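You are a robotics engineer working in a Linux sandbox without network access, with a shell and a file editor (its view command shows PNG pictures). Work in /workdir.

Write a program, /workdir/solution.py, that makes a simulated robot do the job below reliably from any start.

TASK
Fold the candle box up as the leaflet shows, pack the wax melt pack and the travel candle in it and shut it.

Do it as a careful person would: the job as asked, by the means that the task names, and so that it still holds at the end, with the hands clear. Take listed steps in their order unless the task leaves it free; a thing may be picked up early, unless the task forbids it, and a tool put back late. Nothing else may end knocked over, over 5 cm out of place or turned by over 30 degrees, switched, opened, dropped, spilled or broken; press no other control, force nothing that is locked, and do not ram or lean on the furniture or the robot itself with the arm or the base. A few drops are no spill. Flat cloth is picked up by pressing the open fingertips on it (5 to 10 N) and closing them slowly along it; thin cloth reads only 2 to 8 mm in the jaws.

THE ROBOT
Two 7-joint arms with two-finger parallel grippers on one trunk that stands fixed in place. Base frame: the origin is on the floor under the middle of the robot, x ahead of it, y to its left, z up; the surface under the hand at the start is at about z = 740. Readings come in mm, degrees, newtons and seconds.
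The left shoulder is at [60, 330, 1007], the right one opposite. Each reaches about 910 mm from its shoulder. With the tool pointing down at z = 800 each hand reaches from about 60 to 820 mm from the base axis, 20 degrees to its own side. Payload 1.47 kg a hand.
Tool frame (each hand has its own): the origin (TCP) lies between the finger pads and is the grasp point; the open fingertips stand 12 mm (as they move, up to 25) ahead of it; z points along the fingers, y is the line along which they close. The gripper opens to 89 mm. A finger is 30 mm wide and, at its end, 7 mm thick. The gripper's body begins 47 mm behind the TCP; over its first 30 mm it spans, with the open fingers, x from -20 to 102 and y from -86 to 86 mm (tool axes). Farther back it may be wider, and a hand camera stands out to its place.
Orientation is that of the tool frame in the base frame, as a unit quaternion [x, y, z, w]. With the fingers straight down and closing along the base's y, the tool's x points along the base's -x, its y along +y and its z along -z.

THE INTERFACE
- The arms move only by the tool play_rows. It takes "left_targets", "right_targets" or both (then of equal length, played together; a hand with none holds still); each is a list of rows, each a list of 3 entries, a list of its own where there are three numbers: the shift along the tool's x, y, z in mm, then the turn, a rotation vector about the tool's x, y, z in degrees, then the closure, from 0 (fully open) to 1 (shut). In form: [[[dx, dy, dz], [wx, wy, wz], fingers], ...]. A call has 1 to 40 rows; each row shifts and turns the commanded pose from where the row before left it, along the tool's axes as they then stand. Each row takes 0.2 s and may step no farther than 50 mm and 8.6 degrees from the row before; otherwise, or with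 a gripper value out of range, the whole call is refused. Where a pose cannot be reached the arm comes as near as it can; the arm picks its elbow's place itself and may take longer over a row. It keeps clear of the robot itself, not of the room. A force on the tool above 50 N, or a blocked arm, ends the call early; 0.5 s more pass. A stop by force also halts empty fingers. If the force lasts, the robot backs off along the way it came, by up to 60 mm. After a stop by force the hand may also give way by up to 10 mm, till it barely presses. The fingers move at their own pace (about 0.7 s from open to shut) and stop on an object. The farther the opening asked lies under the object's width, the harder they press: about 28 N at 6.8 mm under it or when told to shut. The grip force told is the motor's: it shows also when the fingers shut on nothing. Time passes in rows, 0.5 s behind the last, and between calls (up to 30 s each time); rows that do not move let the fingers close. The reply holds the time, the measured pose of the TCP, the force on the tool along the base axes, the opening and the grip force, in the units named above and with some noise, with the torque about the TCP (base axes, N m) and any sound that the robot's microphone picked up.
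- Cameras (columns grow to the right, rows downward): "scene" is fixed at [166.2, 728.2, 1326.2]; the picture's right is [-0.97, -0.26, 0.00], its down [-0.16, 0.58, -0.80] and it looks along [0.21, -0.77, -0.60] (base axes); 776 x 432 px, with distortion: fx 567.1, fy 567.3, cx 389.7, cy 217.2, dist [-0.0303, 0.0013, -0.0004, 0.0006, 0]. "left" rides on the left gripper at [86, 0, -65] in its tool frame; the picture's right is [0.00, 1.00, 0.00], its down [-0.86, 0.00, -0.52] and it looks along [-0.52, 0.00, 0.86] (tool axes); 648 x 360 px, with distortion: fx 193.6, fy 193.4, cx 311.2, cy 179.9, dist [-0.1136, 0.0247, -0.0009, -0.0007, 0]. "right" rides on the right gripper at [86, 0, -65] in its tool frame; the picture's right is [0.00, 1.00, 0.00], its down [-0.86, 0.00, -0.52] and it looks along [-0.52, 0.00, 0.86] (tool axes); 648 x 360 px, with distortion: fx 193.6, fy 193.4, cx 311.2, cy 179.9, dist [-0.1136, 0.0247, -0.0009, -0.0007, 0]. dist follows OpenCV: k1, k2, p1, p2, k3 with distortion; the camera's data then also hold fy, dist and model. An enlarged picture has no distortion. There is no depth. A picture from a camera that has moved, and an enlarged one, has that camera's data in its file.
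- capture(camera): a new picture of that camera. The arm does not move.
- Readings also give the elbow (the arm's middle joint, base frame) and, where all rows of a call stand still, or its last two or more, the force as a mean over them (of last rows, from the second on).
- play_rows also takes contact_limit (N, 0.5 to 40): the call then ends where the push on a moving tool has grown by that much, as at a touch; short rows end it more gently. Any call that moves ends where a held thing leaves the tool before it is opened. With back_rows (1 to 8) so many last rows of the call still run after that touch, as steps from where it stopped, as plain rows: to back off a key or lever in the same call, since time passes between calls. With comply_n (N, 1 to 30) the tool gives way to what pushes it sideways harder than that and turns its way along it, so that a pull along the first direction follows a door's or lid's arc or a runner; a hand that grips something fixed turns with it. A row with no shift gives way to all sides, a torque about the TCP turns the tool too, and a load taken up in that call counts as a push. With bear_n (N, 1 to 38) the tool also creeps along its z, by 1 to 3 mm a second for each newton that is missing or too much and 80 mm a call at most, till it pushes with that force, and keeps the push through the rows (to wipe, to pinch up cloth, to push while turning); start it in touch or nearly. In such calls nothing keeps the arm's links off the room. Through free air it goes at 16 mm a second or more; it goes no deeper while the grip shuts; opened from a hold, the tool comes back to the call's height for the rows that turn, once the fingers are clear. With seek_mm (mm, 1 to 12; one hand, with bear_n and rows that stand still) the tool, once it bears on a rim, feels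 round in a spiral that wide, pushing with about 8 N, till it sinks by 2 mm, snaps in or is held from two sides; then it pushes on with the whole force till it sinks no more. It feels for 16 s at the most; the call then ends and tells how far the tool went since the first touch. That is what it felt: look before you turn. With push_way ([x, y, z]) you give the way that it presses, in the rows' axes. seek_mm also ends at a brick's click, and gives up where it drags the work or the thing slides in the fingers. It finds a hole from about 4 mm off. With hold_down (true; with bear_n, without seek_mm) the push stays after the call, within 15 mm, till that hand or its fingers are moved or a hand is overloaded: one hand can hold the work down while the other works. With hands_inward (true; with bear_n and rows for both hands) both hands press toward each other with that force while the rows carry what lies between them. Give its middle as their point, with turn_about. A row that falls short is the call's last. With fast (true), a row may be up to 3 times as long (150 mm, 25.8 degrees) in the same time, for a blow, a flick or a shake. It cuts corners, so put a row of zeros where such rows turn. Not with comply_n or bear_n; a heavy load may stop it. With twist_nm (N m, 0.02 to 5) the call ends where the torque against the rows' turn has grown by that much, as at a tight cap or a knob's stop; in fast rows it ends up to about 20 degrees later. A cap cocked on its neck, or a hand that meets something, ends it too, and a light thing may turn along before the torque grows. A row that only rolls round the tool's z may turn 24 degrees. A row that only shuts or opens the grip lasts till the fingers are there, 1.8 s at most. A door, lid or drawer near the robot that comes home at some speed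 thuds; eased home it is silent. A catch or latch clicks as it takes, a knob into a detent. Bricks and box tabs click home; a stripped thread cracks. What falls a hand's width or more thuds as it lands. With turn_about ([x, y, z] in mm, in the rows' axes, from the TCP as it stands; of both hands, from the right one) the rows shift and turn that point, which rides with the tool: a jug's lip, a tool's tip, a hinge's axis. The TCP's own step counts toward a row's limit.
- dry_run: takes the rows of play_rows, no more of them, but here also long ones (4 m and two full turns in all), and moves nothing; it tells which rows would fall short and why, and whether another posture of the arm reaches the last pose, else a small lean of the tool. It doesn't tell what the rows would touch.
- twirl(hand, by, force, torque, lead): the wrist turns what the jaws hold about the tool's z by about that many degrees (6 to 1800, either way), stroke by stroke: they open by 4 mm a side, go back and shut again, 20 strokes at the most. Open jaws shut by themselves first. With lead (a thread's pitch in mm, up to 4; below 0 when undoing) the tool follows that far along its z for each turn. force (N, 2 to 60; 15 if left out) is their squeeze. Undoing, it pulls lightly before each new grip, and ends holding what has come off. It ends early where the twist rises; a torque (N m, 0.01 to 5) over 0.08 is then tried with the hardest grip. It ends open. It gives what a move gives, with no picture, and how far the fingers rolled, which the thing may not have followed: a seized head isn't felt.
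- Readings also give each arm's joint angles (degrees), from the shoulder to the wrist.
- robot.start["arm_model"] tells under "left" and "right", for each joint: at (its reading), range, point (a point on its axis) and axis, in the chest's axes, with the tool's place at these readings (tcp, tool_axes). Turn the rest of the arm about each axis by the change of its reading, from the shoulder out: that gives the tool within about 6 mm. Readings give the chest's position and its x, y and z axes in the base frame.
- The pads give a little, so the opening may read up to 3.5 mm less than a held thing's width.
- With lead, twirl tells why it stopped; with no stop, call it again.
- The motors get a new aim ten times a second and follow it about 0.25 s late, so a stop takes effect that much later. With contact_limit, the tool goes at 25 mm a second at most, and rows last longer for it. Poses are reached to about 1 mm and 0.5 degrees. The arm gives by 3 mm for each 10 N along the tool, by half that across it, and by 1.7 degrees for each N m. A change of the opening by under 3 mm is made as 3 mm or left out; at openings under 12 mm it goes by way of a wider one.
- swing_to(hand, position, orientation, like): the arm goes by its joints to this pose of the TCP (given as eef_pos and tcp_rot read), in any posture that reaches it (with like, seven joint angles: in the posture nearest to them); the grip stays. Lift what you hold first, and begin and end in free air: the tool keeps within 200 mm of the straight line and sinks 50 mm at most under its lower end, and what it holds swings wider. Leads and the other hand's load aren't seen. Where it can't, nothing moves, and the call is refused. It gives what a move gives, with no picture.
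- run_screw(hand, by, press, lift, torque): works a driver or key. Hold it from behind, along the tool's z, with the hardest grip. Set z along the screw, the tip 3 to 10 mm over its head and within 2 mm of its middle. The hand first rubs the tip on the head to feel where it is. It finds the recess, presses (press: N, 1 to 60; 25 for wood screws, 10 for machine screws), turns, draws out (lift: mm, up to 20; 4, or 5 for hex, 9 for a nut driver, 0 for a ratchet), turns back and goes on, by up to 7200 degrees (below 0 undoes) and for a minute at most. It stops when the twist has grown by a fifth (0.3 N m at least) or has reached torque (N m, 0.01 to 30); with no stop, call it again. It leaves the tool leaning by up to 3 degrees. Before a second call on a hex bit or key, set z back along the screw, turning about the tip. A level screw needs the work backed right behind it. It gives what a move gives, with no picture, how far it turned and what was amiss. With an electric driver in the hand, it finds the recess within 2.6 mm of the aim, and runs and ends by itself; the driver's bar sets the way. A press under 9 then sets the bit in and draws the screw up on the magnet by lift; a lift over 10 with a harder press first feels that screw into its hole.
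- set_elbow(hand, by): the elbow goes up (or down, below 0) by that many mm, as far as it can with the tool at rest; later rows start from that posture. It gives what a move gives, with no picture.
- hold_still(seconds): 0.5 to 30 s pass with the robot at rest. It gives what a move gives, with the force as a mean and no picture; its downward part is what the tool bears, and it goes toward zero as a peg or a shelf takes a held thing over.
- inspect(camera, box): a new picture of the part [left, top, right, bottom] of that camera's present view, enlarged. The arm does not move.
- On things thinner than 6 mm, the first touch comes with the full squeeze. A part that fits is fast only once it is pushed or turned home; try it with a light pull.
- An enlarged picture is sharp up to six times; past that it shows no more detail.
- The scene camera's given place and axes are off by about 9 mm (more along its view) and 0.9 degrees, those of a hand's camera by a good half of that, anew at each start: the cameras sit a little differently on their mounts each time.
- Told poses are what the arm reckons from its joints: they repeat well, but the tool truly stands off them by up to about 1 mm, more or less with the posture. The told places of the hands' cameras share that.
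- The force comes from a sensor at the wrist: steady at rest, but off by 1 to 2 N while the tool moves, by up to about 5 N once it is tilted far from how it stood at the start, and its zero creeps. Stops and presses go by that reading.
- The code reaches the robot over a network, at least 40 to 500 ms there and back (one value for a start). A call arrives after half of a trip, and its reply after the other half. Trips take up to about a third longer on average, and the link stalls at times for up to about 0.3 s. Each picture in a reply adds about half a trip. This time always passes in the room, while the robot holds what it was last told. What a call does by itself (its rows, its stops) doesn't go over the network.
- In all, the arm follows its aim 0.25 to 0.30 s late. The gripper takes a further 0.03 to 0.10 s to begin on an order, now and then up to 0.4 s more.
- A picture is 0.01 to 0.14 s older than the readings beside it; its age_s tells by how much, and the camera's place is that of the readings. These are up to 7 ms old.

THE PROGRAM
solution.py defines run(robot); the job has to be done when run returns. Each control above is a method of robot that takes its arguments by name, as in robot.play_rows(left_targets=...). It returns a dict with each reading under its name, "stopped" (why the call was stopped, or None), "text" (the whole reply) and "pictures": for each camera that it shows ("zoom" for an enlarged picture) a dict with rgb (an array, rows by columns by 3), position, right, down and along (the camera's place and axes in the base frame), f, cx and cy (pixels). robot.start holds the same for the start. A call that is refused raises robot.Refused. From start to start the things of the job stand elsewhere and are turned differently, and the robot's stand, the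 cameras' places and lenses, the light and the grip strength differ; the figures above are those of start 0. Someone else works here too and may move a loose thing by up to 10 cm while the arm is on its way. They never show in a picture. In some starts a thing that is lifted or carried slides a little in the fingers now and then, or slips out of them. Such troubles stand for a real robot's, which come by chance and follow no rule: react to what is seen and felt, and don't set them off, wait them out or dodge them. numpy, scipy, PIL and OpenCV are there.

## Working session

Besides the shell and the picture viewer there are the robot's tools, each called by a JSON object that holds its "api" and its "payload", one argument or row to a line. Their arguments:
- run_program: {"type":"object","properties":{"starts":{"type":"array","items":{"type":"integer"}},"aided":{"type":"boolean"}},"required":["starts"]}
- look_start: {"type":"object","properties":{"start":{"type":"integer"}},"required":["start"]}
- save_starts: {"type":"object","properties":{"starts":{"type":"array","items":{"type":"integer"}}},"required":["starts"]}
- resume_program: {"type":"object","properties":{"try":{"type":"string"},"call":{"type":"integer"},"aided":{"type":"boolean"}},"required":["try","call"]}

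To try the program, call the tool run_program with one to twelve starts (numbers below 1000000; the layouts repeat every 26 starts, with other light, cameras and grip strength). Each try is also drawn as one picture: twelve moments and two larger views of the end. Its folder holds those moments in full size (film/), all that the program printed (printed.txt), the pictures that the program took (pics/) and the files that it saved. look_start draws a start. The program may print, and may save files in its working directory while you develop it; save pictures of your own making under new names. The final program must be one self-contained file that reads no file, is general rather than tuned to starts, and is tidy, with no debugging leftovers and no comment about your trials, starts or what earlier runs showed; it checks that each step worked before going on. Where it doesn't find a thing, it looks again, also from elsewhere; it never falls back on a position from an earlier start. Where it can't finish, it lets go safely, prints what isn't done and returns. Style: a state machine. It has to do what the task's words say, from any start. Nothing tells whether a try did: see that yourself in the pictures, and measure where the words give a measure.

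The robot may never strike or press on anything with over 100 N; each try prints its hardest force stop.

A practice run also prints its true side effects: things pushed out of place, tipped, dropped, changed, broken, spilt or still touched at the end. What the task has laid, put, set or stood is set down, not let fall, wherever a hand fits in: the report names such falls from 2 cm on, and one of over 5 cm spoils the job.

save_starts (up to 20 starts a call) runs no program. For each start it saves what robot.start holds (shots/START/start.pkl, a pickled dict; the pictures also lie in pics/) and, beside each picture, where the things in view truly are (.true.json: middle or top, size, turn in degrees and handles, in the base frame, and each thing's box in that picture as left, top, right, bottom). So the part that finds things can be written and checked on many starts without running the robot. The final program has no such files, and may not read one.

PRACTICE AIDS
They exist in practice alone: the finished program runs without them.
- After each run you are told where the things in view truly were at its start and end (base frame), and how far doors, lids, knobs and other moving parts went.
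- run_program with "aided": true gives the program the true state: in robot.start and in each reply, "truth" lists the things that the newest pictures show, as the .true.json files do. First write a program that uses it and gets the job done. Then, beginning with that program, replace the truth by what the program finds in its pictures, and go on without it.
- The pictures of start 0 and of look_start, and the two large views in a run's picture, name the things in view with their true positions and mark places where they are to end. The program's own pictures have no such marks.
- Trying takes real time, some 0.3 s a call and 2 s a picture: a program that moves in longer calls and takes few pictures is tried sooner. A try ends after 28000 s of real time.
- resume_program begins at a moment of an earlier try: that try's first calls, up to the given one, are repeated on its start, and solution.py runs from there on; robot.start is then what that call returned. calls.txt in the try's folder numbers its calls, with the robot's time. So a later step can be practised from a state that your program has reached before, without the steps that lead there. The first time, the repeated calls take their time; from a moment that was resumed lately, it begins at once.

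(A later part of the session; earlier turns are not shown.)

```bash
cd /workdir; cat src/p1_base.py
```

```text
"""Folds the candle box, packs the wax melt pack and the travel candle in it and shuts it.

The job is a state machine (class Job). Every state looks first, acts, and checks what it did.
Motions are written in the box frame: origin in the middle of the box floor on the table,
+Y toward the lid, +X toward the side that is nearer to the robot, z up. The "front" hand works
at the front wall, the "rear" hand at the lid. Lengths are in mm, angles in degrees, forces in N.
"""
import copy
import re
from collections import Counter, namedtuple
from contextlib import suppress
from functools import partial
from itertools import product, takewhile

import cv2
import numpy as np
from scipy.spatial.transform import Rotation

TABLE = 740.0
X, Y, UP = np.eye(3)


class Failed(Exception):
    """A step did not work."""


# ---------------------------------------------------------------------------- geometry

def vec(*values):
    return np.array(values, float)


def sind(angle):
    return np.sin(np.radians(angle))


def cosd(angle):
    return np.cos(np.radians(angle))


def turn(axis, angle):
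    """The rotation about a unit axis."""
    return cv2.Rodrigues(np.radians(angle) * np.asarray(axis, float))[0]


def rotation_between(start, end):
    """The rotation vector that takes one frame to another, in the first one's axes."""
    return Rotation.from_matrix(start.T @ end).as_rotvec(degrees=True)


def unit(vector):
    return vector / np.linalg.norm(vector)


def frame(z, x):
    z = unit(z)
    x = unit(x - z * (x @ z))
    return np.column_stack([x, np.cross(z, x), z])


def cuboid(low, high):
    return np.array(list(product(*zip(low, high))), float)


# ---------------------------------------------------------------------------- arms and grippers

OPEN = 88.8
PAD_HALF_WIDTH = 15.0
PAD_THICKNESS = 6.5
GRIPPER_SOLIDS = [cuboid((-24, -56, z - 28), (36, 56, z)) for z in range(-44, -200, -28)] + [
    cuboid((30, -22, -104), (114, 22, -60)), cuboid((-58, -22, -124), (-24, 22, -76))]
# Balls round the gripper (x, y, z in the tool frame and radius) and the arm's radius, with some room.
GRIPPER_BALLS = np.array([(0, 0, -230, 55), (0, 0, -180, 50), (-38, 0, -100, 32), (60, 0, -82, 28), (93, 0, -82, 30),
                          *((0, side * y, z, radius) for side in (1, -1) for y, z, radius in
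                            ((22, -130, 40), (22, -75, 40), (62, -42, 26), (30, 0, 28)))], float)
ARM_RADIUS = 70.0
MAST = vec(-95, 0)      # the post between the robot's arms

Way = namedtuple("Way", "position axes closure")


def tool(camera, lean=0.0, toward=0.0):
    """Fingers down, the camera at one azimuth, the wrist leant toward another."""
    upright = frame(-UP, vec(cosd(camera), sind(camera), 0))
    return turn((-sind(toward), cosd(toward), 0), lean) @ upright


def tip_depth(width):
    """How far the fingertips stand ahead of the TCP at this opening."""
    return np.sqrt(55.0 ** 2 - (width / 2 - 8.9) ** 2) - 29.8


FINGER_EDGE = (-PAD_HALF_WIDTH, 0, tip_depth(0))    # the shut fingertips' edge away from the camera


def closure(width):
    return float(np.clip(1 - width / OPEN, 0, 1))


def divide(start, end, count):
    """So many even steps from one waypoint to the next."""
    spin = np.radians(rotation_between(start.axes, end.axes))
    return [Way(start.position + share * (end.position - start.position),
                start.axes @ cv2.Rodrigues(share * spin)[0], end.closure)
            for share in np.arange(1, count + 1) / count]


def steps_needed(start, end, step):
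    shift = np.linalg.norm(end.position - start.position)
    spin = rotation_between(start.axes, end.axes)
    most = 23.0 if shift < 0.01 and np.linalg.norm(spin[:2]) < 0.01 else 8.0
    return int(np.ceil(max(shift / step, np.linalg.norm(spin) / most, 0.5) - 1e-6))


def gripper_balls(position, axes):
    return np.c_[position + GRIPPER_BALLS[:, :3] @ axes.T, GRIPPER_BALLS[:, 3]]


def crowding(balls, others):
    """Grows as two sets of balls overlap; each is given moment by moment, or once if it is at rest."""
    if balls.ndim == others.ndim == 3:
        balls, others = balls[:len(others)], others[:len(balls)]
    ours, theirs = balls[..., :, None, :], others[..., None, :, :]
    overlap = ours[..., 3] + theirs[..., 3] - np.linalg.norm(ours[..., :3] - theirs[..., :3], axis=-1)
    return (np.maximum(0, overlap.max(axis=(0, 2))) ** 2).sum() / 120


class Chain:
    """An arm's kinematics, for choosing postures that later rows can follow."""

    def __init__(self, start, name):
        model = start["arm_model"][name]
        chest, axes = np.array(start["chest position"]), np.array(start["chest axes"]).T
        self.outward = 1 if name == "left" else -1
        self.home = np.array(model["at"])
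        self.low, self.high = np.array(model["range"]).T
        self.points = np.array(model["point"]) @ axes.T + chest
        self.axes = np.array(model["axis"]) @ axes.T
        self.axes /= np.linalg.norm(self.axes, axis=1, keepdims=True)
        self.tcp = axes @ model["tcp"] + chest
        self.tool = Rotation.from_matrix(axes @ np.array(model["tool_axes"]).T).as_matrix()
        self.side_room = np.inf if name == "left" else 450.0

    def forward(self, joints):
        """The tool's position and axes, and each joint's point and axis."""
        spin, shift = np.eye(3), np.zeros(3)
        points, axes = np.empty((7, 3)), np.empty((7, 3))
        for i, angle in enumerate(joints - self.home):
            points[i], axes[i] = spin @ self.points[i] + shift, spin @ self.axes[i]
            spin = spin @ turn(self.axes[i], angle)
            shift = points[i] - spin @ self.points[i]
        return spin @ self.tcp + shift, spin @ self.tool, points, axes

    @staticmethod
    def jacobian(position, points, axes):
        return np.vstack([np.cross(axes, position - points).T / 300, axes.T])

    def solve(self, way, joints):
        """The joints at a waypoint, found by the least motion from these; None if out of reach."""
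        for _ in range(30):
            position, axes, points, joint_axes = self.forward(joints)
            spin = axes @ cv2.Rodrigues(axes.T @ way.axes)[0].ravel()
            error = np.concatenate([(way.position - position) / 300, spin])
            size = np.linalg.norm(error)
            if size < 1e-3:
                return joints
            jacobian = self.jacobian(position, points, joint_axes)
            damped = jacobian @ jacobian.T + 1e-4 * np.eye(6)
            change = jacobian.T @ np.linalg.solve(damped, error * min(1, 0.3 / size))
            joints = joints + np.degrees(change)
        return None

    @staticmethod
    def skeleton(points, axes):
        """Points along the arm, from the middle of the upper arm to the wrist."""
        elbow, wrist = points[3], points[5]
        bend = wrist - axes[4] * (axes[4] @ (wrist - elbow))
        return np.vstack([(points[1] + elbow) / 2, elbow, np.linspace(bend, wrist, 8)])

    def strains(self, joints):
        """Penalties for an arm far out or near the mast, a low elbow, singular postures and joint limits."""
        position, tool_axes, points, axes = self.forward(joints)
        elbow, wrist, flange = self.outward * vec(points[3], points[5], position - 280 * tool_axes[:, 2])[:, 1]
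        beyond = max(elbow + 85 * abs(axes[3, 1]), wrist + 15, flange) + 55 - self.side_room
        gap = np.linalg.norm(self.skeleton(points, axes)[:, :2] - MAST, axis=1).min()
        ease = np.linalg.svd(self.jacobian(position, points, axes), compute_uv=False)[-1]
        margin = np.delete(np.minimum(joints - self.low, self.high - joints), 3).min()
        shortfalls = (beyond, 115 - gap, 1250 - points[3, 2], 0.35 - ease, 30 - abs(joints[5]), 30 - margin)
        return ((np.maximum(0, shortfalls) / (17, 8, 60, 0.055, 9, 13)) ** (4, 2, 2, 2, 2, 4)) * (5, 1, 1, 1, 1, 2)

    def swing_strain(self, path):
        """Grows as a swing takes the arm near things, or the tool down or off the straight line."""
        places = np.array([self.forward(joints)[0] for joints in path])
        astray = np.linalg.norm(places - np.linspace(places[0], places[-1], len(path)), axis=1).max()
        sunk = places[[0, -1], 2].min() - places[:, 2].min()
        return max(self.strains(joints)[:2].sum() for joints in path) + (astray / 110) ** 4 + (sunk / 25) ** 4

    def balls(self, joints):
        """Balls round the arm and the gripper."""
        position, axes, points, joint_axes = self.forward(joints)
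        arm = self.skeleton(points, joint_axes)
        return np.vstack([np.c_[arm, np.full(len(arm), ARM_RADIUS)], gripper_balls(position, axes)])

    def follow(self, joints, ways):
        """The joints at each waypoint when rows lead through them, and the worst strain on the way."""
        worst, here, path = self.strains(joints), ways[0], []
        for way in ways:
            count = steps_needed(here, way, 20.0)
            if count > 1:
                for row in divide(here, way, (count + 2) // 3):
                    reached = self.solve(row, joints)
                    joints = joints if reached is None else reached
                    worst = np.maximum(worst, 500 if reached is None else self.strains(joints))
                here = way
            path.append(joints)
        return path, worst.sum()

    def postures(self, way):
        """Some easy postures at a waypoint that differ in the elbow's place or the wrist's roll.

        None has the upper arm upright, as a swing may then end with the shoulder turned any way.
        """
        offset = way.position - self.points[0]
        bearing = -self.outward * np.degrees(np.arctan2(offset[1], offset[0]))
        found = []
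        for swivel, tilt, roll in product((0, -35, 35, -70, 70), (-15, 15, -45, 45), (-110, 110)):
            joints = self.solve(way, vec(bearing + swivel, tilt, -swivel, 120, 0, 60, roll))
            if joints is not None:
                joints = (joints + 180) % 360 - 180
                if (self.strains(joints).sum() < 50 and np.all((self.low < joints) & (joints < self.high))
                        and abs(joints[1]) > 8 and all(np.abs(joints - other).max() > 10 for other in found)):
                    found.append(joints)
        return found


# How an arm may follow waypoints: by rows alone, or after a swing into a posture. transit holds its
# balls on the way to the first waypoint, limbs the arm's balls at each of them.
Course = namedtuple("Course", "swing cost transit limbs")
Swing = namedtuple("Swing", "start end posture")


class Hand:
    """One hand: its readings and its last waypoint (aim)."""

    def __init__(self, name, readings):
        self.name, self.readings = name, readings
        self.chain = Chain(readings, name)
        self.aim = Way(self.position, self.axes, closure(self.width))

    def read(self, key):
        return np.array(self.readings[f"{self.name}_{key}"], float)

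    position = property(lambda self: self.read("eef_pos"))
    axes = property(lambda self: Rotation.from_quat(self.read("tcp_rot")).as_matrix())
    force = property(lambda self: self.read("contact_force"))
    width = property(lambda self: float(self.read("grip_width")))
    joints = property(lambda self: self.read("joint angles"))

    def aim_where_it_is(self):
        self.aim = Way(self.position, self.axes, self.aim.closure)

    def shifted(self, shift=(0, 0, 0), width=None):
        """The present aim, shifted along the base axes."""
        return Way(self.aim.position + shift, self.aim.axes,
                   self.aim.closure if width is None else closure(width))

    def aloft(self, way, other, room=200):
        """A waypoint near this one with room for a swing, also from the other hand's position."""
        x, y, z = way.position + 60 * UP
        if np.hypot(x - other[0], y - other[1]) < room:
            y = other[1] + room * self.chain.outward
        return Way(vec(min(x, 560), y, max(z, TABLE + 210)), way.axes, self.aim.closure)

    def courses(self, ways, other=None):
        """The courses for following waypoints; with the other hand's position, also those with a swing."""
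        chain = self.chain

        def rows(joints, start, end, count):
            return chain.follow(joints, [start, *divide(start, end, count)])
        options = [(None, *rows(self.joints, self.aim, ways[0], 9))]
        if other is not None:
            for room in (200, 120, 0):
                start = self.aloft(self.aim, other, room)
                rising, at_first = rows(self.joints, self.aim, start, 3)
                if at_first < 20:
                    break
            for end in (self.aloft(ways[0], other), start._replace(axes=ways[0].axes)):
                for posture in chain.postures(end):
                    swinging = np.linspace(rising[-1], posture, 10)
                    sinking, at_last = rows(posture, end, ways[0], 4)
                    effort = 5 + np.abs(posture - rising[-1]).sum() / 300 + chain.swing_strain(swinging)
                    options.append((Swing(start, end, posture), [*rising, *swinging, *sinking],
                                    at_first + at_last / 2 + effort))
        found = []
        for swing, transit, cost in options:
            path, strain = chain.follow(transit[-1], ways)
            found.append(Course(swing, strain + cost / (1 if swing else 2), np.array([*map(chain.balls, transit[1:])]),
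                                np.array([chain.balls(at)[:-len(GRIPPER_BALLS)] for at in path])))
        return found

    def solids(self):
        """Convex hulls of the gripper's body and the forearm, which may hide things."""
        position, axes = self.position, self.axes
        links = [*self.chain.forward(self.joints)[2][3:6], position - 230 * axes[:, 2]]
        block = cuboid((-48,) * 3, (48,) * 3)
        return ([position + solid @ axes.T for solid in GRIPPER_SOLIDS]
                + [point + block for a, b in zip(links, links[1:]) for point in np.linspace(a, b, 5)])


# One step of a rehearsed state: each hand's waypoint, and the hands that approach theirs in it.
Moment = namedtuple("Moment", "ways approaching")


class Body:
    """Moves both hands through waypoints given in the base frame."""

    def __init__(self, robot):
        self.robot = robot
        self.readings = dict(robot.start)
        self.left, self.right = self.hands = [Hand(n, self.readings) for n in ("left", "right")]
        self.script = []

    def call(self, control, **arguments):
        try:
            reply = getattr(self.robot, control)(**arguments)
        except self.robot.Refused as refusal:
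            raise Failed(f"{control} was refused: {refusal}") from None
        self.readings.update(reply)
        return reply

    def require(self, fine, trouble):
        if not fine:
            raise Failed(trouble)

    def wait(self, seconds):
        self.call("hold_still", seconds=seconds)

    def move(self, hand, *ways, **options):
        return self.play({hand: ways}, **options)

    def play(self, paths, step=35.0, **options):
        """Plays equally long lists of waypoints together; returns the last reply."""
        hands, legs = list(paths), list(zip(*paths.values()))
        for _ in range(12):
            rows, last = [], [hand.aim for hand in hands]
            for leg in legs:
                count = max(steps_needed(a, b, step) for a, b in zip(last, leg))
                rows += zip(*(divide(a, b, count) for a, b in zip(last, leg)))
                last = leg
            reply = self.play_rows(hands, rows[:40], options)
            stop, done = reply["stopped"], 40
            if stop and "left the tool" in stop:
                row = re.search(r"row (\d+)", stop)
                done = int(row.group(1)) - 1 if row else 0
            elif stop and "as was asked" in stop:
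                return reply
            elif stop:
                raise Failed(stop)
            legs = rows[done:]
            if not legs:
                return reply
        raise Failed("the move was interrupted again and again")

    def play_rows(self, hands, rows, options):
        targets = {}
        for hand, ways in zip(hands, zip(*rows)):
            targets[hand.name + "_targets"] = [
                [(a.axes.T @ (b.position - a.position)).tolist(),
                 rotation_between(a.axes, b.axes).tolist(), b.closure]
                for a, b in zip((hand.aim, *ways), ways)]
        reply = self.call("play_rows", **targets, **options)
        misses = re.findall(r"short by ([\d.]+) mm and ([\d.]+) degrees", reply["text"])
        for hand, way in zip(hands, rows[-1]):
            hand.aim = way
            if reply["stopped"] or misses:
                hand.aim_where_it_is()
            elif "bear_n" in options:
                hand.aim = way._replace(position=hand.position)
        if any(float(mm) > 4 or float(degrees) > 4 for mm, degrees in misses):
            raise Failed("a pose was out of reach")
        return reply

    def bear(self, hand, force, direction, seconds=2.0, stay=False, shift=(0, 0, 0)):
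        """Pushes along a direction of the base frame; with stay, till the hand is next moved."""
        if force > 15 and -hand.force @ direction < 4:
            self.bear(hand, 8, direction, 1.0, stay)
        way = hand.aim.axes.T @ unit(direction)
        keep = {"hold_down": True} if stay else {}
        return self.move(hand, *[hand.shifted(shift)] * round(seconds / 0.2), step=3, bear_n=force,
                         push_way=way.tolist(), **keep)

    def rise(self, height, *hands):
        """Lifts hands straight up into free air, where aim and pose agree again."""
        self.play({hand: [hand.shifted(UP * max(0, TABLE + height - hand.aim.position[2]))] * 2
                   for hand in hands})
        for hand in hands:
            if (np.linalg.norm(hand.position - hand.aim.position) > 1.5
                    or np.linalg.norm(rotation_between(hand.axes, hand.aim.axes)) > 1):
                hand.aim_where_it_is()

    def approach(self, hovers):
        """Takes hands to waypoints in free air, the farther one first, in postures fit for what is to follow."""
        ahead = self.moments_ahead(hovers)
        waiting = sorted(hovers, key=lambda hand: hovers[hand].position[0])
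        while waiting:
            hand = waiting.pop()
            courses = self.best_courses(hand, ahead, bool(waiting))
            for other in waiting:
                self.give_way(other, courses[0].transit)
            self.take_course(hand, hovers[hand], courses)

    def other(self, hand):
        return self.right if hand is self.left else self.left

    def moments_ahead(self, hovers):
        """What the script expects from this approach on."""
        while self.script and not self.script[0].approaching:
            self.script.pop(0)
        self.script = self.script[1:]
        return [Moment({hand.name: hovers.get(hand, hand.aim) for hand in self.hands}, ()), *self.script]

    def courses_ahead(self, hand, other, ahead, may_swing):
        """A hand's courses up to its next approach, past the other hand's gripper."""
        ahead = list(takewhile(lambda moment: hand.name not in moment.approaching, ahead))
        gripper = np.array([gripper_balls(*moment.ways[other.name][:2]) for moment in ahead])
        return [course._replace(cost=course.cost + crowding(course.limbs, gripper))
                for course in hand.courses([moment.ways[hand.name] for moment in ahead],
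                                           other.position if may_swing else None)]

    def best_courses(self, hand, ahead, other_is_free):
        """A hand's courses that suit what lies ahead of both arms; best first."""
        other = self.other(hand)
        standing = other.chain.balls(other.joints)
        for may_swing in (False, True):
            theirs = self.courses_ahead(other, hand, ahead, may_swing and other_is_free)
            ours = self.courses_ahead(hand, other, ahead, may_swing)
            costs = [our.cost + (0 if other_is_free else crowding(our.transit, standing))
                     + min(their.cost + crowding(our.limbs, their.limbs) for their in theirs) for our in ours]
            if costs[0] < 12:
                break
        return [ours[i]._replace(cost=costs[i]) for i in np.argsort(costs)]

    def give_way(self, hand, transit):
        """Moves a hand toward its own side till its arm is clear of the other's transit."""
        ways = [hand.shifted(distance * hand.chain.outward * Y) for distance in range(0, 301, 50)]
        for way, joints in zip(ways, hand.chain.follow(hand.joints, ways)[0]):
            if crowding(transit, hand.chain.balls(joints)) < 2:
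                break
        if way is not ways[0]:
            courses = hand.courses([way], self.other(hand).position)
            self.take_course(hand, way, sorted(courses, key=lambda course: course.cost + crowding(
                transit, course.transit[-1]) + crowding(course.transit, transit[0])))

    def take_course(self, hand, way, courses):
        """Goes to a waypoint by the first of these courses for which the robot finds a way."""
        for course in courses:
            self.require(course.cost < courses[0].cost + 100, f"the {hand.name} arm found no safe way")
            if course.swing is None or self.swing(hand, *course.swing):
                break
        self.move(hand, way, step=45.0)

    def swing(self, hand, start, end, posture):
        """Goes by rows to one waypoint and by the joints to another; tells whether the robot would."""
        if hand.aim is not start:
            self.move(hand, start, step=45.0)
            hand.aim = start
        try:
            self.call("swing_to", hand=hand.name, position=end.position.tolist(), like=posture.tolist(),
                      orientation=Rotation.from_matrix(end.axes).as_quat().tolist())
        except Failed:
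            return False
        hand.aim = end
        self.require(np.linalg.norm(hand.position - end.position) < 5 and np.abs(hand.joints - posture).max() < 40,
                     "the arm did not reach its posture")
        return True
```

```bash
cd /workdir; cat src/dev_tail.py; cat src/build.sh; cat src/fake.py; cat dev/ed.py; cat dev/allfake.sh; cat dev/brief.sh; grep -n "def corners" -A22 dev/exp_peel.py
```

```text
# ============================================================================ DEV HARNESS
import pickle, time, os, traceback
np.set_printoptions(precision=1, suppress=True, linewidth=250)
SHORT = {'left side':'LS','right side':'RS','left front ear':'LFE','right front ear':'RFE','left back ear':'LBE','right back ear':'RBE','front wall':'FW','wall top':'WT','inner wall':'IW','back wall':'BW','lid':'LID','left lid wing':'LW','right lid wing':'RW','lid flap':'FL'}
def hinge_of(name, m):
    near, far = ('right', 'left') if m > 0 else ('left', 'right')
    n = name.replace(near, 'near').replace(far, 'far').replace(' side', '').replace('lid wing', 'wing').replace('lid flap', 'flap')
    return {'front wall': 'front', 'wall top': 'top', 'inner wall': 'inner', 'back wall': 'back'}.get(n, n)
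class Dev(Job):
    TRUTH = False; STOP = None
    def __init__(s, robot):
        s.lines = []; s.n = 0; s.truth = {}; s.shown = {}; s.state = '-'; s.t0 = time.time(); s.shots = []; s.nlook = 0
        for t in robot.start.get('truth') or []: s.truth[t['name']] = t
        Job.__init__(s, robot)
    def log(s, *a):
        s.lines.append(re.sub(r'\. ', ' ', re.sub(r'\[ +', '[', re.sub(r' +', ' ', ' '.join(str(x) for x in a)))).replace('.]', ']'))
        open('log.txt', 'w').write('\n'.join(s.lines) + '\n')
    def call(s, control, **k):
        s.n += 1
        q0 = s.readings.get(str(k.get('hand')) + '_joint angles')
        try: r = Job.call(s, control, **k)
        except Failed as e: s.log('#%d' % s.n, control, 'REFUSED', e); s.n -= 1; raise
        s.cur = {t['name']: t for t in r.get('truth') or []}; s.truth.update(s.cur)
        if control == 'capture':
            s.shots.append({a: b for a, b in s.readings.items() if a not in ('pictures', 'arm_model')} | {'picture': r['pictures'][k['camera']], 'camera': k['camera']})
            return r
        out = []
        for name, v in s.cur.items():
            if 'now' in v and name[11:] in SHORT:
                key = SHORT[name[11:]]
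                if abs(v['now'] - s.shown.get(key, 0)) >= 1.5: out.append('%s=%.0f' % (key, v['now'])); s.shown[key] = v['now']
        fs = bs = ''
        for name in ('yellow t-shirt', 'towel', 'box leaflet', 'wax melt pack', 'travel candle'):
            if name in s.cur:
                c = vec(*s.cur[name]['centre'])
                if np.abs(c - s.shown.setdefault('_' + name, c)).max() > 3: out.append('%s%s' % (name[-6:], c.round().astype(int))); s.shown['_' + name] = c
        if 'mirror' in s.box:
            b = s.cur.get('candle box')
            if b:
                v = np.r_[s.to_box(vec(*b['centre'])) - (0, 0, 1.3), (b['yaw'] - s.box['yaw'] + 180) % 360 - 180, b['tilt']]
                if np.abs(v).max() > 1.6: bs = 'box%s' % v.round().astype(int)
            for h in (s.front, s.rear):
                if np.linalg.norm(h.force) > 1.5: fs += ' %s%s@%s' % ('F' if h is s.front else 'K', s.push(h), s.tip(h).round().astype(int))
                if 1 < h.width < 12 or (h.width > 12 and h.read('gripper_force') > 3): fs += ' w%.1f' % h.width
        for h in s.hands:
            mg = np.minimum(h.joints - h.chain.low, h.chain.high - h.joints)
            if (mg.min() < 8 or abs(h.joints[5]) < 15) and (h.name + '_targets' in k): fs += ' %sq%s' % (h.name[0], h.joints.round().astype(int))
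        extra = [l[:130] for l in r['text'].split('\n') if any(w in l for w in ('leant', 'sound', 'heard', 'click', 'short', 'stopped', 'itself'))]
        h = s.right
        if control != 'hold_still' and ('right_targets' in k or k.get('hand') == 'right'):
            _, _, P, A = h.chain.forward(h.joints); m = -P[3, 1] + 85 * abs(A[3, 1]) + 55 - h.chain.side_room
            if m > 15 or any('leant' in e for e in extra): extra.append('WALL+%.0f %s' % (m, h.joints.round()))
        if control == 'swing_to' and (r['stopped'] or np.abs(vec(*k['like']) - r[k['hand'] + '_joint angles']).max() > 12): extra.append('%s -> %s at %s' % (q0, vec(*k['like']), r[k['hand'] + '_joint angles']))
        who = ''.join('F' if h is s.front else 'K' for h in s.hands if h.name + '_targets' in k or k.get('hand') == h.name)
        what = {'play_rows': 'bear' if 'bear_n' in k else '', 'hold_still': 'wait', 'swing_to': 'swing'}[control]
        line = [f for f in traceback.extract_stack() if f.name in STATES or f.name in ('fold_side', 'fold_ears', 'pack', 'lift_far_edge', 'let_go')]
        s.log('#%d t%.0f' % (s.n, r['t']), 'L%d' % line[-1].lineno if line else '', who + what, fs, ' '.join(out), bs, '; '.join(extra))
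        return r
    def true_box(s):
        t = s.truth; c = t.get('candle box')
        if not c: return None
        b = dict(s.box); m = b.get('mirror', 1)
        for name, v in t.items():
            if 'now' in v and name[11:] in SHORT: b[hinge_of(name[11:], m)] = v['now']
        yaw, o = c['yaw'], vec(*c['centre'][:2]); P, Q = [(0, 0)], [o]
        L = {'left side': (-69, 0), 'right side': (69, 0), 'front wall': (0, -64), 'back wall': (0, 64)}
        if abs(b['back']) < 4 and abs(b['lid']) < 4: L.update({'lid': (0, 103), 'lid flap': (0, 221)})
        for k, p in L.items():
            if 'candle box ' + k in s.fresh: P.append(p); Q.append(s.fresh['candle box ' + k]['pivot'][:2])
        b['rise'] = 0.
        if s.state == 'crease_near_side' and c['tilt'] > 0:
            b['rise'] = float(np.degrees(np.arcsin((c['centre'][2] - 741.3) / 69))); b['near'] = 0.
        P, Q = np.array(P, float), np.array(Q, float); P[:, 0] = m * 69 + (P[:, 0] - m * 69) * cosd(b['rise'])
        if len(P) >= 4:
            H = (P - P.mean(0)).T @ (Q - Q.mean(0)); yaw = np.degrees(np.arctan2(H[0, 1] - H[1, 0], H[0, 0] + H[1, 1]))
        o = Q.mean(0) - turn(UP, yaw)[:2, :2] @ P.mean(0)
        b.update(x=o[0], y=o[1], yaw=yaw); return b
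    def look(s, *hands):
        s.shots = []; before = dict(s.box); views = Job.look(s, *hands); s.fresh = {}
        for shot in s.shots: s.fresh.update({t['name']: t for t in shot.get('truth') or []})
        s.nlook += 1
        pickle.dump(dict(shots=s.shots, state=s.state, box=before, loose=getattr(s, 'loose', None), forms=list(getattr(s, 'forms', ())), true=s.true_box(), truth=s.truth, call=s.n,
                         cams={h.name: (c.error.copy(), c.white) for h, c in s.cameras.items()}), open('look_%03d.pkl' % s.nlook, 'wb'))
        return views
    def compare(s, tag, keys=()):
        t = s.true_box()
        if t is None: return s.log(tag, vec(s.box['x'], s.box['y'], s.box['yaw']), {k: round(s.box[k]) for k in keys})
        d = box_axes(s.box).T @ (s.box['x'] - t['x'], s.box['y'] - t['y'], 0)
        s.log(tag, vec(d[0], d[1], (s.box['yaw'] - t['yaw'] + 180) % 360 - 180), ' '.join('%s %.0f/%.0f' % (k, s.box[k], t[k]) for k in keys))
    def locate(s, *forms, **loose):
        s.loose = loose; s.forms = forms
        if not s.TRUTH:
            try: views = Job.locate(s, *forms, **loose)
            except Failed: s.log('  loc%d %.2f' % (s.nlook, np.divide(*s.last.agreement.sum(0)))); raise
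            finally: s.loose = None
            s.compare('  loc%d %.2f' % (s.nlook, np.divide(*s.last.agreement.sum(0))), [*loose, *(k for k in ('near wing', 'flap', 'inner') if forms and k in forms[0])]); return views
        prior = dict(s.box); s.step_back, keep = (lambda: (_ for _ in ()).throw(Failed('unsure'))), s.step_back
        got = []; s.look = lambda *h: got.append(Dev.look(s, *h)) or got[-1]
        try: Job.locate(s, *forms, **loose); s.compare('  shadow%d' % s.nlook, loose)
        except Failed: s.log('  shadow%d unsure' % s.nlook)
        del s.look, s.step_back; s.loose = None
        t = s.true_box(); s.box = prior; s.box.update({k: t[k] for k in ('x', 'y', 'yaw', *loose, *(forms[0] if forms else ()))})
        return got[-1]
    def calibrate(s, views):
        ok = Job.calibrate(s, views); s.compare('calib %s' % ok); s.log(*(c.error for c in s.cameras.values()))
        tp = pickle.load(open('/workdir/dev/trueposes.pkl', 'rb')); s.layout = min(range(26), key=lambda n: np.linalg.norm(np.subtract(tp[n][0][:2], (s.box['x'], s.box['y']))) + abs((tp[n][1] - s.box['yaw'] + 180) % 360 - 180)); s.log('layout', s.layout); return ok
    def seek(s, item, *hands):
        Job.seek(s, item, *hands); p = s.places[item.name]; t = s.truth.get(item.name)
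        if t: s.log('  seek', item.name, vec(p['x'] - t['centre'][0], p['y'] - t['centre'][1], (p['yaw'] - t['yaw'] + 90) % 180 - 90))
    def save(s):
        pickle.dump(dict(box=s.box, items=s.places, packed=s.packed, edge=s.edge, snag=s.snag, cloths=s.cloths, region=s.region, room=s.right.chain.side_room, model={k: s.robot.start.get(k) for k in ('arm_model',)},
                         cams={h.name: (c.error, c.white) for h, c in s.cameras.items()}, joints={h.name: h.joints for h in s.hands}, aims={h.name: tuple(h.aim) for h in s.hands}, state=s.state, n=s.n, truth=s.truth, shown=s.shown), open('state_%03d.pkl' % s.n, 'wb'))
    def restore(s, d):
        s.box, s.edge, s.cloths, s.region, s.right.chain.side_room, s.n = d['box'], d['edge'], d.get('cloths') or (d['middle'] - 262, d['middle'] + 262), d['region'], d['room'], d['n']
        s.box.setdefault('pitch', 0.); s.snag = d.get('snag')
        s.places, s.packed = d['items'], d.get('packed', {'pack_candle': [WAX.name], 'tuck_wings': [WAX.name, CANDLE.name]}.get(d['state'], []))
        s.front, s.rear = s.hands[::s.box['mirror']]; s.truth = d['truth'] | s.truth; s.shown = d['shown']; s.saved = d['cams']
        for h in s.hands: h.aim = Way(*d['aims'][h.name])
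    def view(s, hand, picture):
        if hand not in s.cameras and hasattr(s, 'saved'):
            c = s.cameras[hand] = Camera(picture); c.error, c.white = s.saved[hand.name]
        return Job.view(s, hand, picture)
STATES = [k for k, f in vars(Job).items() if callable(f) and f.__code__.co_argcount == 1 and k not in ('run', 'packing_step', 'free_place', 'in_the_way')]
def wrap(name):
    def f(s):
        if s.STOP == name: s.log('STOP'); s.state = name; s.save(); return 'done'
        s.state = name; s.log('==', name, '#%d t%.0f real%.0f' % (s.n, s.readings['t'], time.time() - s.t0), '' if s.snag is None else s.snag); s.save()
        fault = CONFIG.get('inject', {}).get(getattr(s, 'layout', None))
        if fault == 'flap_out' and name == 'tuck_flap' and not hasattr(s, 'faulted'):
            s.faulted = True; at = lambda z: s.way((0, -33, z), tool(180), 0); s.script = []
            s.move(s.front, at(130), at(95)); s.move(s.front, at(52), step=4); s.wait(5); s.rise(130, s.front); return 'check_lid'
        try: return getattr(Job, name)(s)
        except Failed as e: s.log('FAILED', e); raise
    return f
for _k in STATES: setattr(Dev, _k, wrap(_k))
def run(robot):
    Dev.TRUTH, Dev.STOP, Dev.TRIES = CONFIG.get('truth', False), CONFIG.get('stop'), CONFIG.get('tries', 3)
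    state = 'survey'
    if 'resume' in CONFIG:
        d = pickle.load(open(CONFIG['resume'], 'rb')); robot.start.update(d['model']); state = CONFIG.get('state', d['state'])
    s = Dev(robot); s.log('wall clock', time.strftime('%H:%M:%S', time.gmtime()))
    if 'resume' in CONFIG: s.restore(d)
    try: s.run(state)
    except Exception: s.log(traceback.format_exc()); raise
    finally: s.log('end real%.0f' % (time.time() - s.t0), time.strftime('%H:%M:%S', time.gmtime()), 'edge', s.edge, s.cloths, {k: round(v) for k, v in s.shown.items() if k[0] != '_'})
#!/bin/sh
# build.sh final | build.sh "truth=True, stop='x'"
cd /workdir/src
cat p1_base.py p2_vision.py p3_job.py > ../solution.py
if [ "$1" != final ]; then cat dev_tail.py >> ../solution.py; echo "CONFIG = dict($1)" >> ../solution.py; fi
python -m py_compile ../solution.py
"kinematic-only robot: checks reach, strain and code paths for the layouts"
import sys,pickle,json,glob,os
os.makedirs('/tmp/fake',exist_ok=True); os.chdir('/tmp/fake')
exec(open('/workdir/src/p1_base.py').read()+open('/workdir/src/p2_vision.py').read()+open('/workdir/src/p3_job.py').read())
import traceback
OFF=len((open('/workdir/src/p1_base.py').read()+open('/workdir/src/p2_vision.py').read()).split('\n'))-1
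np.set_printoptions(precision=0,suppress=True,linewidth=200)
tp=pickle.load(open('/workdir/dev/trueposes.pkl','rb'))
EDGE=[200,250,250,300,300,250,300,200,300,250,250,250,200,200,300,300,350,350,250,200,300,300,300,250,350,250]
class Fake:
    class Refused(Exception): pass
    def __init__(s,n):
        s.start=pickle.load(open(f'/workdir/shots/{n}/start.pkl','rb')); s.ch={h:Chain(s.start,h) for h in('left','right')}
        s.q={h:np.array(s.start[h+'_joint angles']) for h in s.ch}; s.w={h:88.8 for h in s.ch}; s.t=0; s.cmd={h:s.ch[h].forward(s.q[h])[:2] for h in s.ch}; s.rec=[]; s.bad=[]
    def reply(s,text=''):
        r=dict(stopped=None,text=text+'click',t=s.t)
        for h in s.ch:
            p,R,_,_=s.ch[h].forward(s.q[h]); r[h+'_eef_pos']=p; r[h+'_tcp_rot']=Rotation.from_matrix(R).as_quat(); r[h+'_joint angles']=s.q[h]; r[h+'_grip_width']=s.w[h]; r[h+'_contact_force']=[0,0,0]
        return r
    def where(s):
        st=traceback.extract_stack(); f=[f for f in st if f.name in ST][-1]; g=[f for f in st if f.name in ST or f.name in ('fold_side','fold_ears','pack','lift_far_edge')][-1]; return f.name,g.lineno-OFF
    def play_rows(s,**k):
        w=s.where(); n=max(len(k.get(h+'_targets',[])) for h in s.ch); assert n<=40
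        for i in range(n):
            for h in s.ch:
                if h+'_targets' not in k: continue
                d,r,g=k[h+'_targets'][i]
                assert np.linalg.norm(d)<=50 and (np.linalg.norm(r)<=8.6 or np.linalg.norm(r[:2])<.02 and np.linalg.norm(d)<.02),(d,r)
                p,R=s.cmd[h]; s.cmd[h]=(p+R@d,R@Rotation.from_rotvec(r,degrees=True).as_matrix()); s.w[h]=88.8*(1-g)
                q=s.ch[h].solve(Way(*s.cmd[h],0),s.q[h])
                if q is None: s.bad.append((*w,h))
                else: s.q[h]=q
            s.rec.append((*w,s.q['left'].copy(),s.q['right'].copy(),s.w['left'],s.w['right']))
        s.t+=.2*n+.8; return s.reply()
    def hold_still(s,seconds): s.t+=seconds+.3; return s.reply()
    def swing_to(s,hand,position,orientation,like):
        w=s.where(); q0=s.q[hand]
        for t in np.linspace(0,1,12)[1:]:
            s.q[hand]=q0+t*(np.array(like)-q0); s.rec.append((w[0],-w[1],s.q['left'].copy(),s.q['right'].copy(),s.w['left'],s.w['right']))
        s.q[hand]=np.array(like); s.cmd[hand]=(np.array(position),Rotation.from_quat(orientation).as_matrix()); s.t+=7; s.sw.append([f for f in traceback.extract_stack() if f.name in ST][-1].name+hand[0].upper()); return s.reply()
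ST=[k for k,f in vars(Job).items() if callable(f) and f.__code__.co_argcount==1 and k not in('packing_step','free_place','in_the_way')]
import time
class J(Job):
    TRIES=2
    def __getattribute__(s,k): return (lambda:'done') if k==os.environ.get('STOP') else object.__getattribute__(s,k)
    def locate(s,*f,**k):
        if f:
            s.nc=getattr(s,'nc',0)+1; s.box.update([WALL_LOCKED,FLAP_OUTSIDE,WINGS_IN,{**FLAP_IN,'lid':85},{**FLAP_IN,'lid':92}][s.nc-1])
        return []
    def check_packed(s,*a): pass
    def look_for_snag(s): s.snag=None
    def look(s,*h): return []
    def require(s,*a): pass
    def push(s,h): return vec(0,0,-50)
    def feel(s,hand,way_at,depth,*a): s.move(hand,way_at(depth)); return depth
    def seek(s,*a): pass
    def survey(s):
        c,yaw=tp[s.n]; s.box.update(x=c[0],y=c[1],yaw=yaw); m=s.box['mirror']=1 if cosd(yaw)<0 else -1
        for sw in(175,270): s.spread_hands(c[0],c[1],sw)
        s.front,s.rear=s.hands[::m]; T={}
        for f in glob.glob(f'/workdir/shots/{s.n}/pics/*.true.json'):
            j=json.load(open(f))
            for t in (j if isinstance(j,list) else j.get('things',j.get('truth',[]))): T[t['name']]=t
        ry={0:86,17:86,22:86,11:36,20:36,9:T['wax melt pack']['centre'][1]+160}.get(s.n) or T['yellow t-shirt']['centre'][1]-350; mid=ry-24
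        s.right.chain.side_room=s.robot.ch['right'].side_room=509-mid; s.edge=EDGE[s.n]; s.middle=mid; s.cloths=(mid-278,mid+272)
        for it in(WAX,CANDLE): t=T[it.name]; s.places[it.name]=dict(x=t['centre'][0],y=t['centre'][1],z=740,yaw=t['yaw'])
        SN={2:(-35,211),25:(-69,211),4:(37,229),15:(55,-145),5:(-45,-145),3:(0,-140)}
        if s.n in SN: s.snag=s.to_base((*SN[s.n],0))
        elif s.n in(1,12,23): s.snag=vec(s.edge+136,mid+286,740)
        f=os.environ.get('FROM')
        if f:
            s.box.update(s.work_place(400,90,112),near=77,far=77); s.robot.rec.clear()
            if f.startswith(('pack','tuck')): s.box.update(s.work_place(440,130,95),back=46,flap=54,**WALL_LOCKED,**{'near wing':48,'far wing':48}); s.nc=1
            if f.startswith('tuck'): s.packed=[WAX.name,CANDLE.name]; s.box.update(s.free_place())
            if f=='crease_lid': s.nc=1
        return f or 'crease_near_side'
    def make_room(s):
        b=dict(s.box); r=Job.make_room(s)
        if s.unpacked(): print('room',s.n,len(s.packed),round(s.box['x']-b['x']),round(s.box['y']-b['y']))
        return r
    def take_course(s,hand,way,courses):
        if os.environ.get('V'): print(s.robot.where() if 0 else [f.lineno-OFF for f in traceback.extract_stack() if f.name in ST or f.name in('fold_side','fold_ears','pack')][-1],hand.name,way.position,*['\n    %.0f %s'%(c.cost,c.swing and c.swing.posture) for c in courses[:int(os.environ['V'])]])
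        Job.take_course(s,hand,way,courses)
def find_item(*a,**k): return None
Hand.width=property(lambda s: float(s.read('grip_width'))+(4 if 45<s.read('grip_width')<51 else 0))
for n in map(int,sys.argv[1:]):
    r=Fake(n); r.sw=[]; j=J(r); j.n=n; j.run()
    pickle.dump(dict(rec=r.rec,bad=r.bad,sw=r.sw,t=r.t,middle=j.middle,mirror=j.box['mirror']),open(f'/tmp/fake/rec{n}.pkl','wb'))
def sub(s,a,b,n=1):
    assert s.count(a)>=1,a
    assert n!=1 or s.count(a)==1,('many',a)
    return s.replace(a,b)
def cut(s,a,b,new):
    i=s.index(a); j=s.index(b,i); return s[:i]+new+s[j:]
cd /workdir; export OMP_NUM_THREADS=1; python src/fake.py 0 1 2 3 4 5 6 7 8 9 10 11 12 > /tmp/f1.txt 2>&1 & python src/fake.py 13 14 15 16 17 18 19 20 21 22 23 24 25 > /tmp/f2.txt 2>&1; wait; cat /tmp/f1.txt /tmp/f2.txt | grep -v "folded, packed" | head -20; python dev/rep.py | cut -c1-${1:-200}
# brief.sh RUN : states, failures, ends
for d in /workdir/runs/$1_*; do echo "$(basename $d): $(grep -E '^==|FAILED|^end|Error|wall clock' $d/log.txt | sed -E 's/^== //; s/ t[0-9]+ real[0-9]+//; s/^end (real[0-9]+).*/\1/; s/fold_//; s/crease_/c_/; s/_side//' | tr '\n' ' ' | cut -c1-${2:-900})"; done
6:def corners(s, tag=''):
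7-    t = s.truth.get('yellow t-shirt')
8-    if t and 'own_corners' in t: s.log('    corners', tag, *[s.to_box(vec(*c)).round().astype(int) for c in t['own_corners']], 'mid', vec(*t['centre']).round().astype(int))
9-def snap(s, name):
10-    for h in s.hands:
11-        r = s.call('capture', camera=h.name); cv2.imwrite(f'x_{name}_{h.name}.png', np.array(r['pictures'][h.name]['rgb']).astype(np.uint8)[..., ::-1])
12-def peel(s):
13-    n = start_number(s); v = (n // 26 - 2) % 4; s.log('START', n, 'variant', v)
14-    left, right = s.hands; x, y, _ = s.to_box(s.snag); s.script = []
15-    def over_cloth(height, width): return s.way((x, y, height), tool(90, 12, 90), width)
16-    def over_lid(height): return s.way((np.clip(x, -45, 45), y - 55, height), tool(-90, 25, -90), 0, (PAD_HALF_WIDTH, 0, tip_depth(0)))
17-    s.approach({left: over_cloth(120, 60), right: over_lid(110)})
18-    s.log('snag', x, y); corners(s)
19-    s.move(left, over_cloth(45, 60)); s.move(left, over_cloth(5, 60), contact_limit=6, step=4)
20-    height = s.tip(left)[2]
21-    s.move(left, *(over_cloth(height, width) for width in (50, 40, 30, 20, 10, 0, 0))); corners(s)
22-    s.move(right, over_lid(30)); s.move(right, over_lid(0), contact_limit=3, step=3)
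23-    d = s.along(*[(0, 0, 1), (0, .6, .8), (0, 0, 1), (np.sign(x) * .6, 0, .8)][v]); side = s.along(1, 0, 0); most = 0; gone = 0
24-    while gone < 100:
25-        f = -left.force @ d; most = max(most, f)
26-        if f > 36 or left.width < .8: break
27-        step = 10 if f < 3 else 5; gone += step
28-        ways = [left.shifted(step * d)]
```

```bash
cd /workdir; sh src/build.sh "truth=False, tries=2" && echo built; for d in runs/065_*; do echo $d; grep -A40 "== check_lid" $d/log.txt | grep -E "^==|loc[0-9]" | grep -E "^==|back" | cut -c1-110 | tr '\n' '|' | cut -c1-700; echo; done
```

```text
built
runs/065_start28

runs/065_start29
== check_lid #302 t644 real2486 [434 196 740]| loc40 0.97 [-0.4 0.7 0.2] back 92/91 lid 67/68 flap 55/55 near wing 86/86 flap 55/55|== tuck_flap #306 t648 real2495 [434 196 740]|== check_lid #319 t678 real2554 [434 196 740]| loc42 0.99 [0.5 0.8 0.2] back 86/86 lid 85/85 flap 89/90 near wing 86/86 flap 89/90|== press_lid #323 t684 real2563 [434 196 740]|== check_lid #329 t704 real2594 [434 196 740]| loc43 0.99 [0.2 0.8 0.2] back 87/87 lid 101/94 flap 54/85 near wing 86/87 flap 54/85|

runs/065_start30

runs/065_start31
== check_lid #317 t604 real2662 [393 302.5 740 ]| loc44 0.96 [0.1 1.1 0.4] back 91/91 lid 68/68 flap 55/55 near wing 86/86 flap 55/55|== tuck_flap #323 t614 real2680 [393 302.5 740 ]|== check_lid #336 t642 real2758 [393 302.5 740 ]| loc46 0.99 [0.5 0.9 0.4] back 85/86 lid 86/84 flap 89/90 near wing 86/87 flap 89/90|== press_lid #340 t648 real2768 [393 302.5 740 ]|== check_lid #346 t667 real2815 [393 302.5 740 ]| loc47 0.98 [0.2 1.6 0.5] back 88/87 lid 90/94 flap 89/85 near wing 86/87 flap 89/85|

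runs/065_start32
== check_lid #301 t607 real1356 | loc44 0.98 [-1.6 0.2 0.1] back 91/91 lid 68/69 flap 56/55 near wing 86/86 flap 56/55|== tuck_flap #305 t611 real1366 |== check_lid #318 t640 real1435 | loc46 1.00 [-0.7 0 -0.4] back 84/86 lid 86/85 flap 89/90 near wing 86/86 flap 89/90|== press_lid #322 t646 real1445 |== check_lid #328 t666 real1484 | loc47 1.00 [-1.2 0.3 -0 ] back 86/87 lid 91/94 flap 89/85 near wing 86/87 flap 89/85|

runs/065_start35
== check_lid #292 t580 real1333 | loc41 0.97 [-2 1 0.5] back 92/91 lid 67/69 flap 55/55 near wing 86/86 flap 55/55|== tuck_flap #296 t583 real1343 |== check_lid #309 t611 real1418 | loc43 0.98 [-1.1 0.4 -0.2] back 84/86 lid 85/84 flap 66/90 near wing 86/86 flap 66/90|== press_lid #313 t616 real1428 |== check_lid #319 t636 real1470 | loc44 0.99 [-1.3 0.5 -0.1] back 86/87 lid 90/94 flap 89/86 near wing 86/87 flap 89/86|== press_lid #323 t640 real1479 |== check_lid #329 t659 real1517 | loc45 0.99 [-1.2 0.5 -0 ] back 86/87 lid 90/94 flap 89/86 near wing 86/87 flap 89/86|

runs/065_start41
== check_lid #352 t766 real4245 [439.2 250.4 740 ]| loc41 0.98 [-0 1.1 0.2] back 92/91 lid 67/69 flap 56/55 near wing 86/86 flap 56/55|== tuck_flap #356 t771 real4253 [439.2 250.4 740 ]|== check_lid #369 t804 real4306 [439.2 250.4 740 ]| loc43 0.97 [0.2 0.1 0.2] back 84/86 lid 86/85 flap 89/90 near wing 86/86 flap 89/90|== press_lid #373 t810 real4314 [439.2 250.4 740 ]|== check_lid #379 t832 real4350 [439.2 250.4 740 ]| loc44 0.98 [-0.4 -0.3 0.1] back 85/87 lid 113/94 flap 54/85 near wing 86/87 flap 54/85|

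runs/065_start44
== check_lid #299 t629 real1322 | loc41 0.99 [-1.3 1.2 -0.2] back 92/91 lid 67/68 flap 56/56 near wing 86/86 flap 56/56|== tuck_flap #303 t634 real1334 |== check_lid #316 t665 real1411 | loc43 0.99 [-1.5 0.3 -0 ] back 83/86 lid 86/84 flap 66/90 near wing 86/86 flap 66/90|== press_lid #320 t671 real1422 |== check_lid #326 t693 real1469 | loc44 0.99 [-1.7 0.7 -0 ] back 85/87 lid 91/94 flap 89/86 near wing 86/87 flap 89/86|

runs/065_start45
== check_lid #292 t554 real1278 | loc40 0.98 [-0.7 0.2 0.3] back 90/91 lid 69/68 flap 53/54 near wing 86/86 flap 53/54|== tuck_flap #298 t564 real1292 |== check_lid #311 t590 real1367 | loc42 0.99 [-1.1 0.2 0.1] back 84/86 lid 85/84 flap 68/90 near wing 86/86 flap 68/90|== press_lid #315 t596 real1377 |== check_lid #321 t616 real1418 | loc43 0.99 [-0.8 0.3 0.1] back 87/87 lid 90/94 flap 89/85 near wing 86/87 flap 89/85|

runs/065_start47
== check_lid #282 t662 real1472 | loc39 0.97 [-1.2 -1.1 0.2] back 89/91 lid 71/69 flap 53/55 near wing 86/86 flap 53/55|== tuck_flap #286 t667 real1482 |== check_lid #299 t701 real1567 | loc41 0.98 [-1.5 0.4 0.3] back 86/86 lid 84/84 flap 89/90 near wing 86/86 flap 89/90|== press_lid #303 t706 real1579 |== check_lid #309 t729 real1616 | loc42 0.98 [-1.1 0.3 0.2] back 89/87 lid 89/94 flap 89/85 near wing 86/87 flap 89/85|

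runs/065_start49
== check_lid #296 t584 real1419 | loc41 0.98 [-1 -0.2 0.2] back 91/91 lid 68/68 flap 55/55 near wing 86/86 flap 55/55|== tuck_flap #300 t589 real1429 |== check_lid #313 t618 real1503 | loc43 0.99 [-1.6 -0.3 0.3] back 84/86 lid 86/85 flap 64/90 near wing 86/86 flap 64/90|== press_lid #317 t623 real1513 |== check_lid #323 t643 real1561 | loc44 0.99 [-1.8 0 0.6] back 85/87 lid 104/94 flap 54/85 near wing 86/87 flap 54/85|

runs/065_start51
```

```bash
cd /workdir; cat dev/rep.py; export OMP_NUM_THREADS=1; (python src/fake.py 2 4 25 > /tmp/f1.txt 2>&1 & python src/fake.py 15 5 3 > /tmp/f2.txt 2>&1; wait); cat /tmp/f1.txt /tmp/f2.txt; python dev/rep.py 2 4 25 15 5 3 | cut -c1-300
```

```text
"report on fake records: worst cases per state"
import sys,pickle,glob; sys.path.insert(0,'/workdir/dev')
exec(open('/workdir/src/p1_base.py').read())
from clear import *
from multiprocessing import Pool
np.set_printoptions(precision=0,suppress=True,linewidth=200)
def one(n):
    d=pickle.load(open(f'/tmp/fake/rec{n}.pkl','rb')); st=pickle.load(open(f'/workdir/shots/{n}/start.pkl','rb')); ch=[Chain(st,h) for h in('left','right')]; out={}
    def put(*k,v,x): out[k]=min(out.get(k,(1e9,)),(round(float(v)),n,x))
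    last=[None,None]; S=[None,None]
    for i,(state,line,ql,qr,wl,wr) in enumerate(d['rec']):
        if i%2 and i+1<len(d['rec']) and d['rec'][i+1][1]==line: continue
        for k,(q,w) in enumerate(((ql,wl),(qr,wr))):
            if last[k] is not None and np.array_equal(last[k],q): continue
            last[k]=q; S[k]=spheres(ch[k],q,w); m=np.minimum(q-ch[k].low,ch[k].high-q)
            if line>0: put(state,'lim',v=m.min(),x=f'{"LR"[k]}{m.argmin()+1}:{line}'); put(state,'j6',v=abs(q[5]),x=f'{"LR"[k]}:{line}')
            put(state,'mast',v=np.linalg.norm(ch[k].balls(q)[:10,:2]-MAST,axis=1).min(),x=f'{"LR"[k]}:{line}')
            if k: pp,RR,P,A=ch[1].forward(q); put(state,'wall',v=551-d['middle']-(max(-P[3,1]+85*abs(A[3,1]),-P[5,1]+15,-(pp-280*RR[:,2])[1])+55),x=f':{line}')
        g=gap(*S); put(state,'gap' if line>0 else 'swinggap',v=g[0],x=f'{g[1]}-{g[2]}:{line}')
    return out,d
if __name__=='__main__':
    ns=[int(a) for a in sys.argv[1:]] or range(26); R=Pool(2).map(one,ns); T={}
    for out,d in R:
        for k,v in out.items(): T.setdefault(k,[]).append(v)
    LIM=dict(mast=88,lim=14,j6=12,wall=22,gap=15,swinggap=5)
    for k,v in T.items():
        v=sorted(v); b=[x for x in v if x[0]<LIM[k[1]]]
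        if b: print(k[0],k[1],len(b),' '.join('%d#%d(%s)'%x for x in b[:6]))
    for n,(o,d) in zip(ns,R):
        if d['bad']: print('UNREACHABLE',n,sorted(set(d['bad'])))
    print('t',np.mean([d['t'] for o,d in R]),'swings',np.mean([len(d['sw']) for o,d in R]))
room 2 1 -20 0
The box is folded, packed and shut.
The box is folded, packed and shut.
The box is folded, packed and shut.
The box is folded, packed and shut.
The box is folded, packed and shut.
The box is folded, packed and shut.
survey wall 2 12#4(:-818) 17#5(:-818)
fold_near_side j6 1 2#5(R:428)
fold_near_side mast 1 67#25(R:425)
free_blank lim 2 2#3(R7:337) 13#5(L7:327)
crease_far_side lim 1 13#3(R7:372)
fold_front_wall lim 1 10#3(R4:530)
fold_front_wall j6 3 0#4(L:537) 1#3(R:537) 1#25(L:532)
fold_front_wall mast 3 77#5(R:532) 81#2(L:532) 84#15(R:532)
fold_front_wall wall 1 19#4(:493)
check_front_wall gap 6 4#2(knuckle-plug:544) 4#5(plug-knuckle:544) 4#15(plug-knuckle:544) 5#4(knuckle-plug:544) 7#3(body-knuckle:544) 7#25(knuckle-body:544)
crease_lid j6 1 8#15(L:593)
tuck_wings j6 1 3#3(L:794)
tuck_wings mast 4 81#4(R:792) 85#15(L:792) 86#2(R:792) 86#25(R:792)
t 663.0000000000009 swings 11.666666666666666
```

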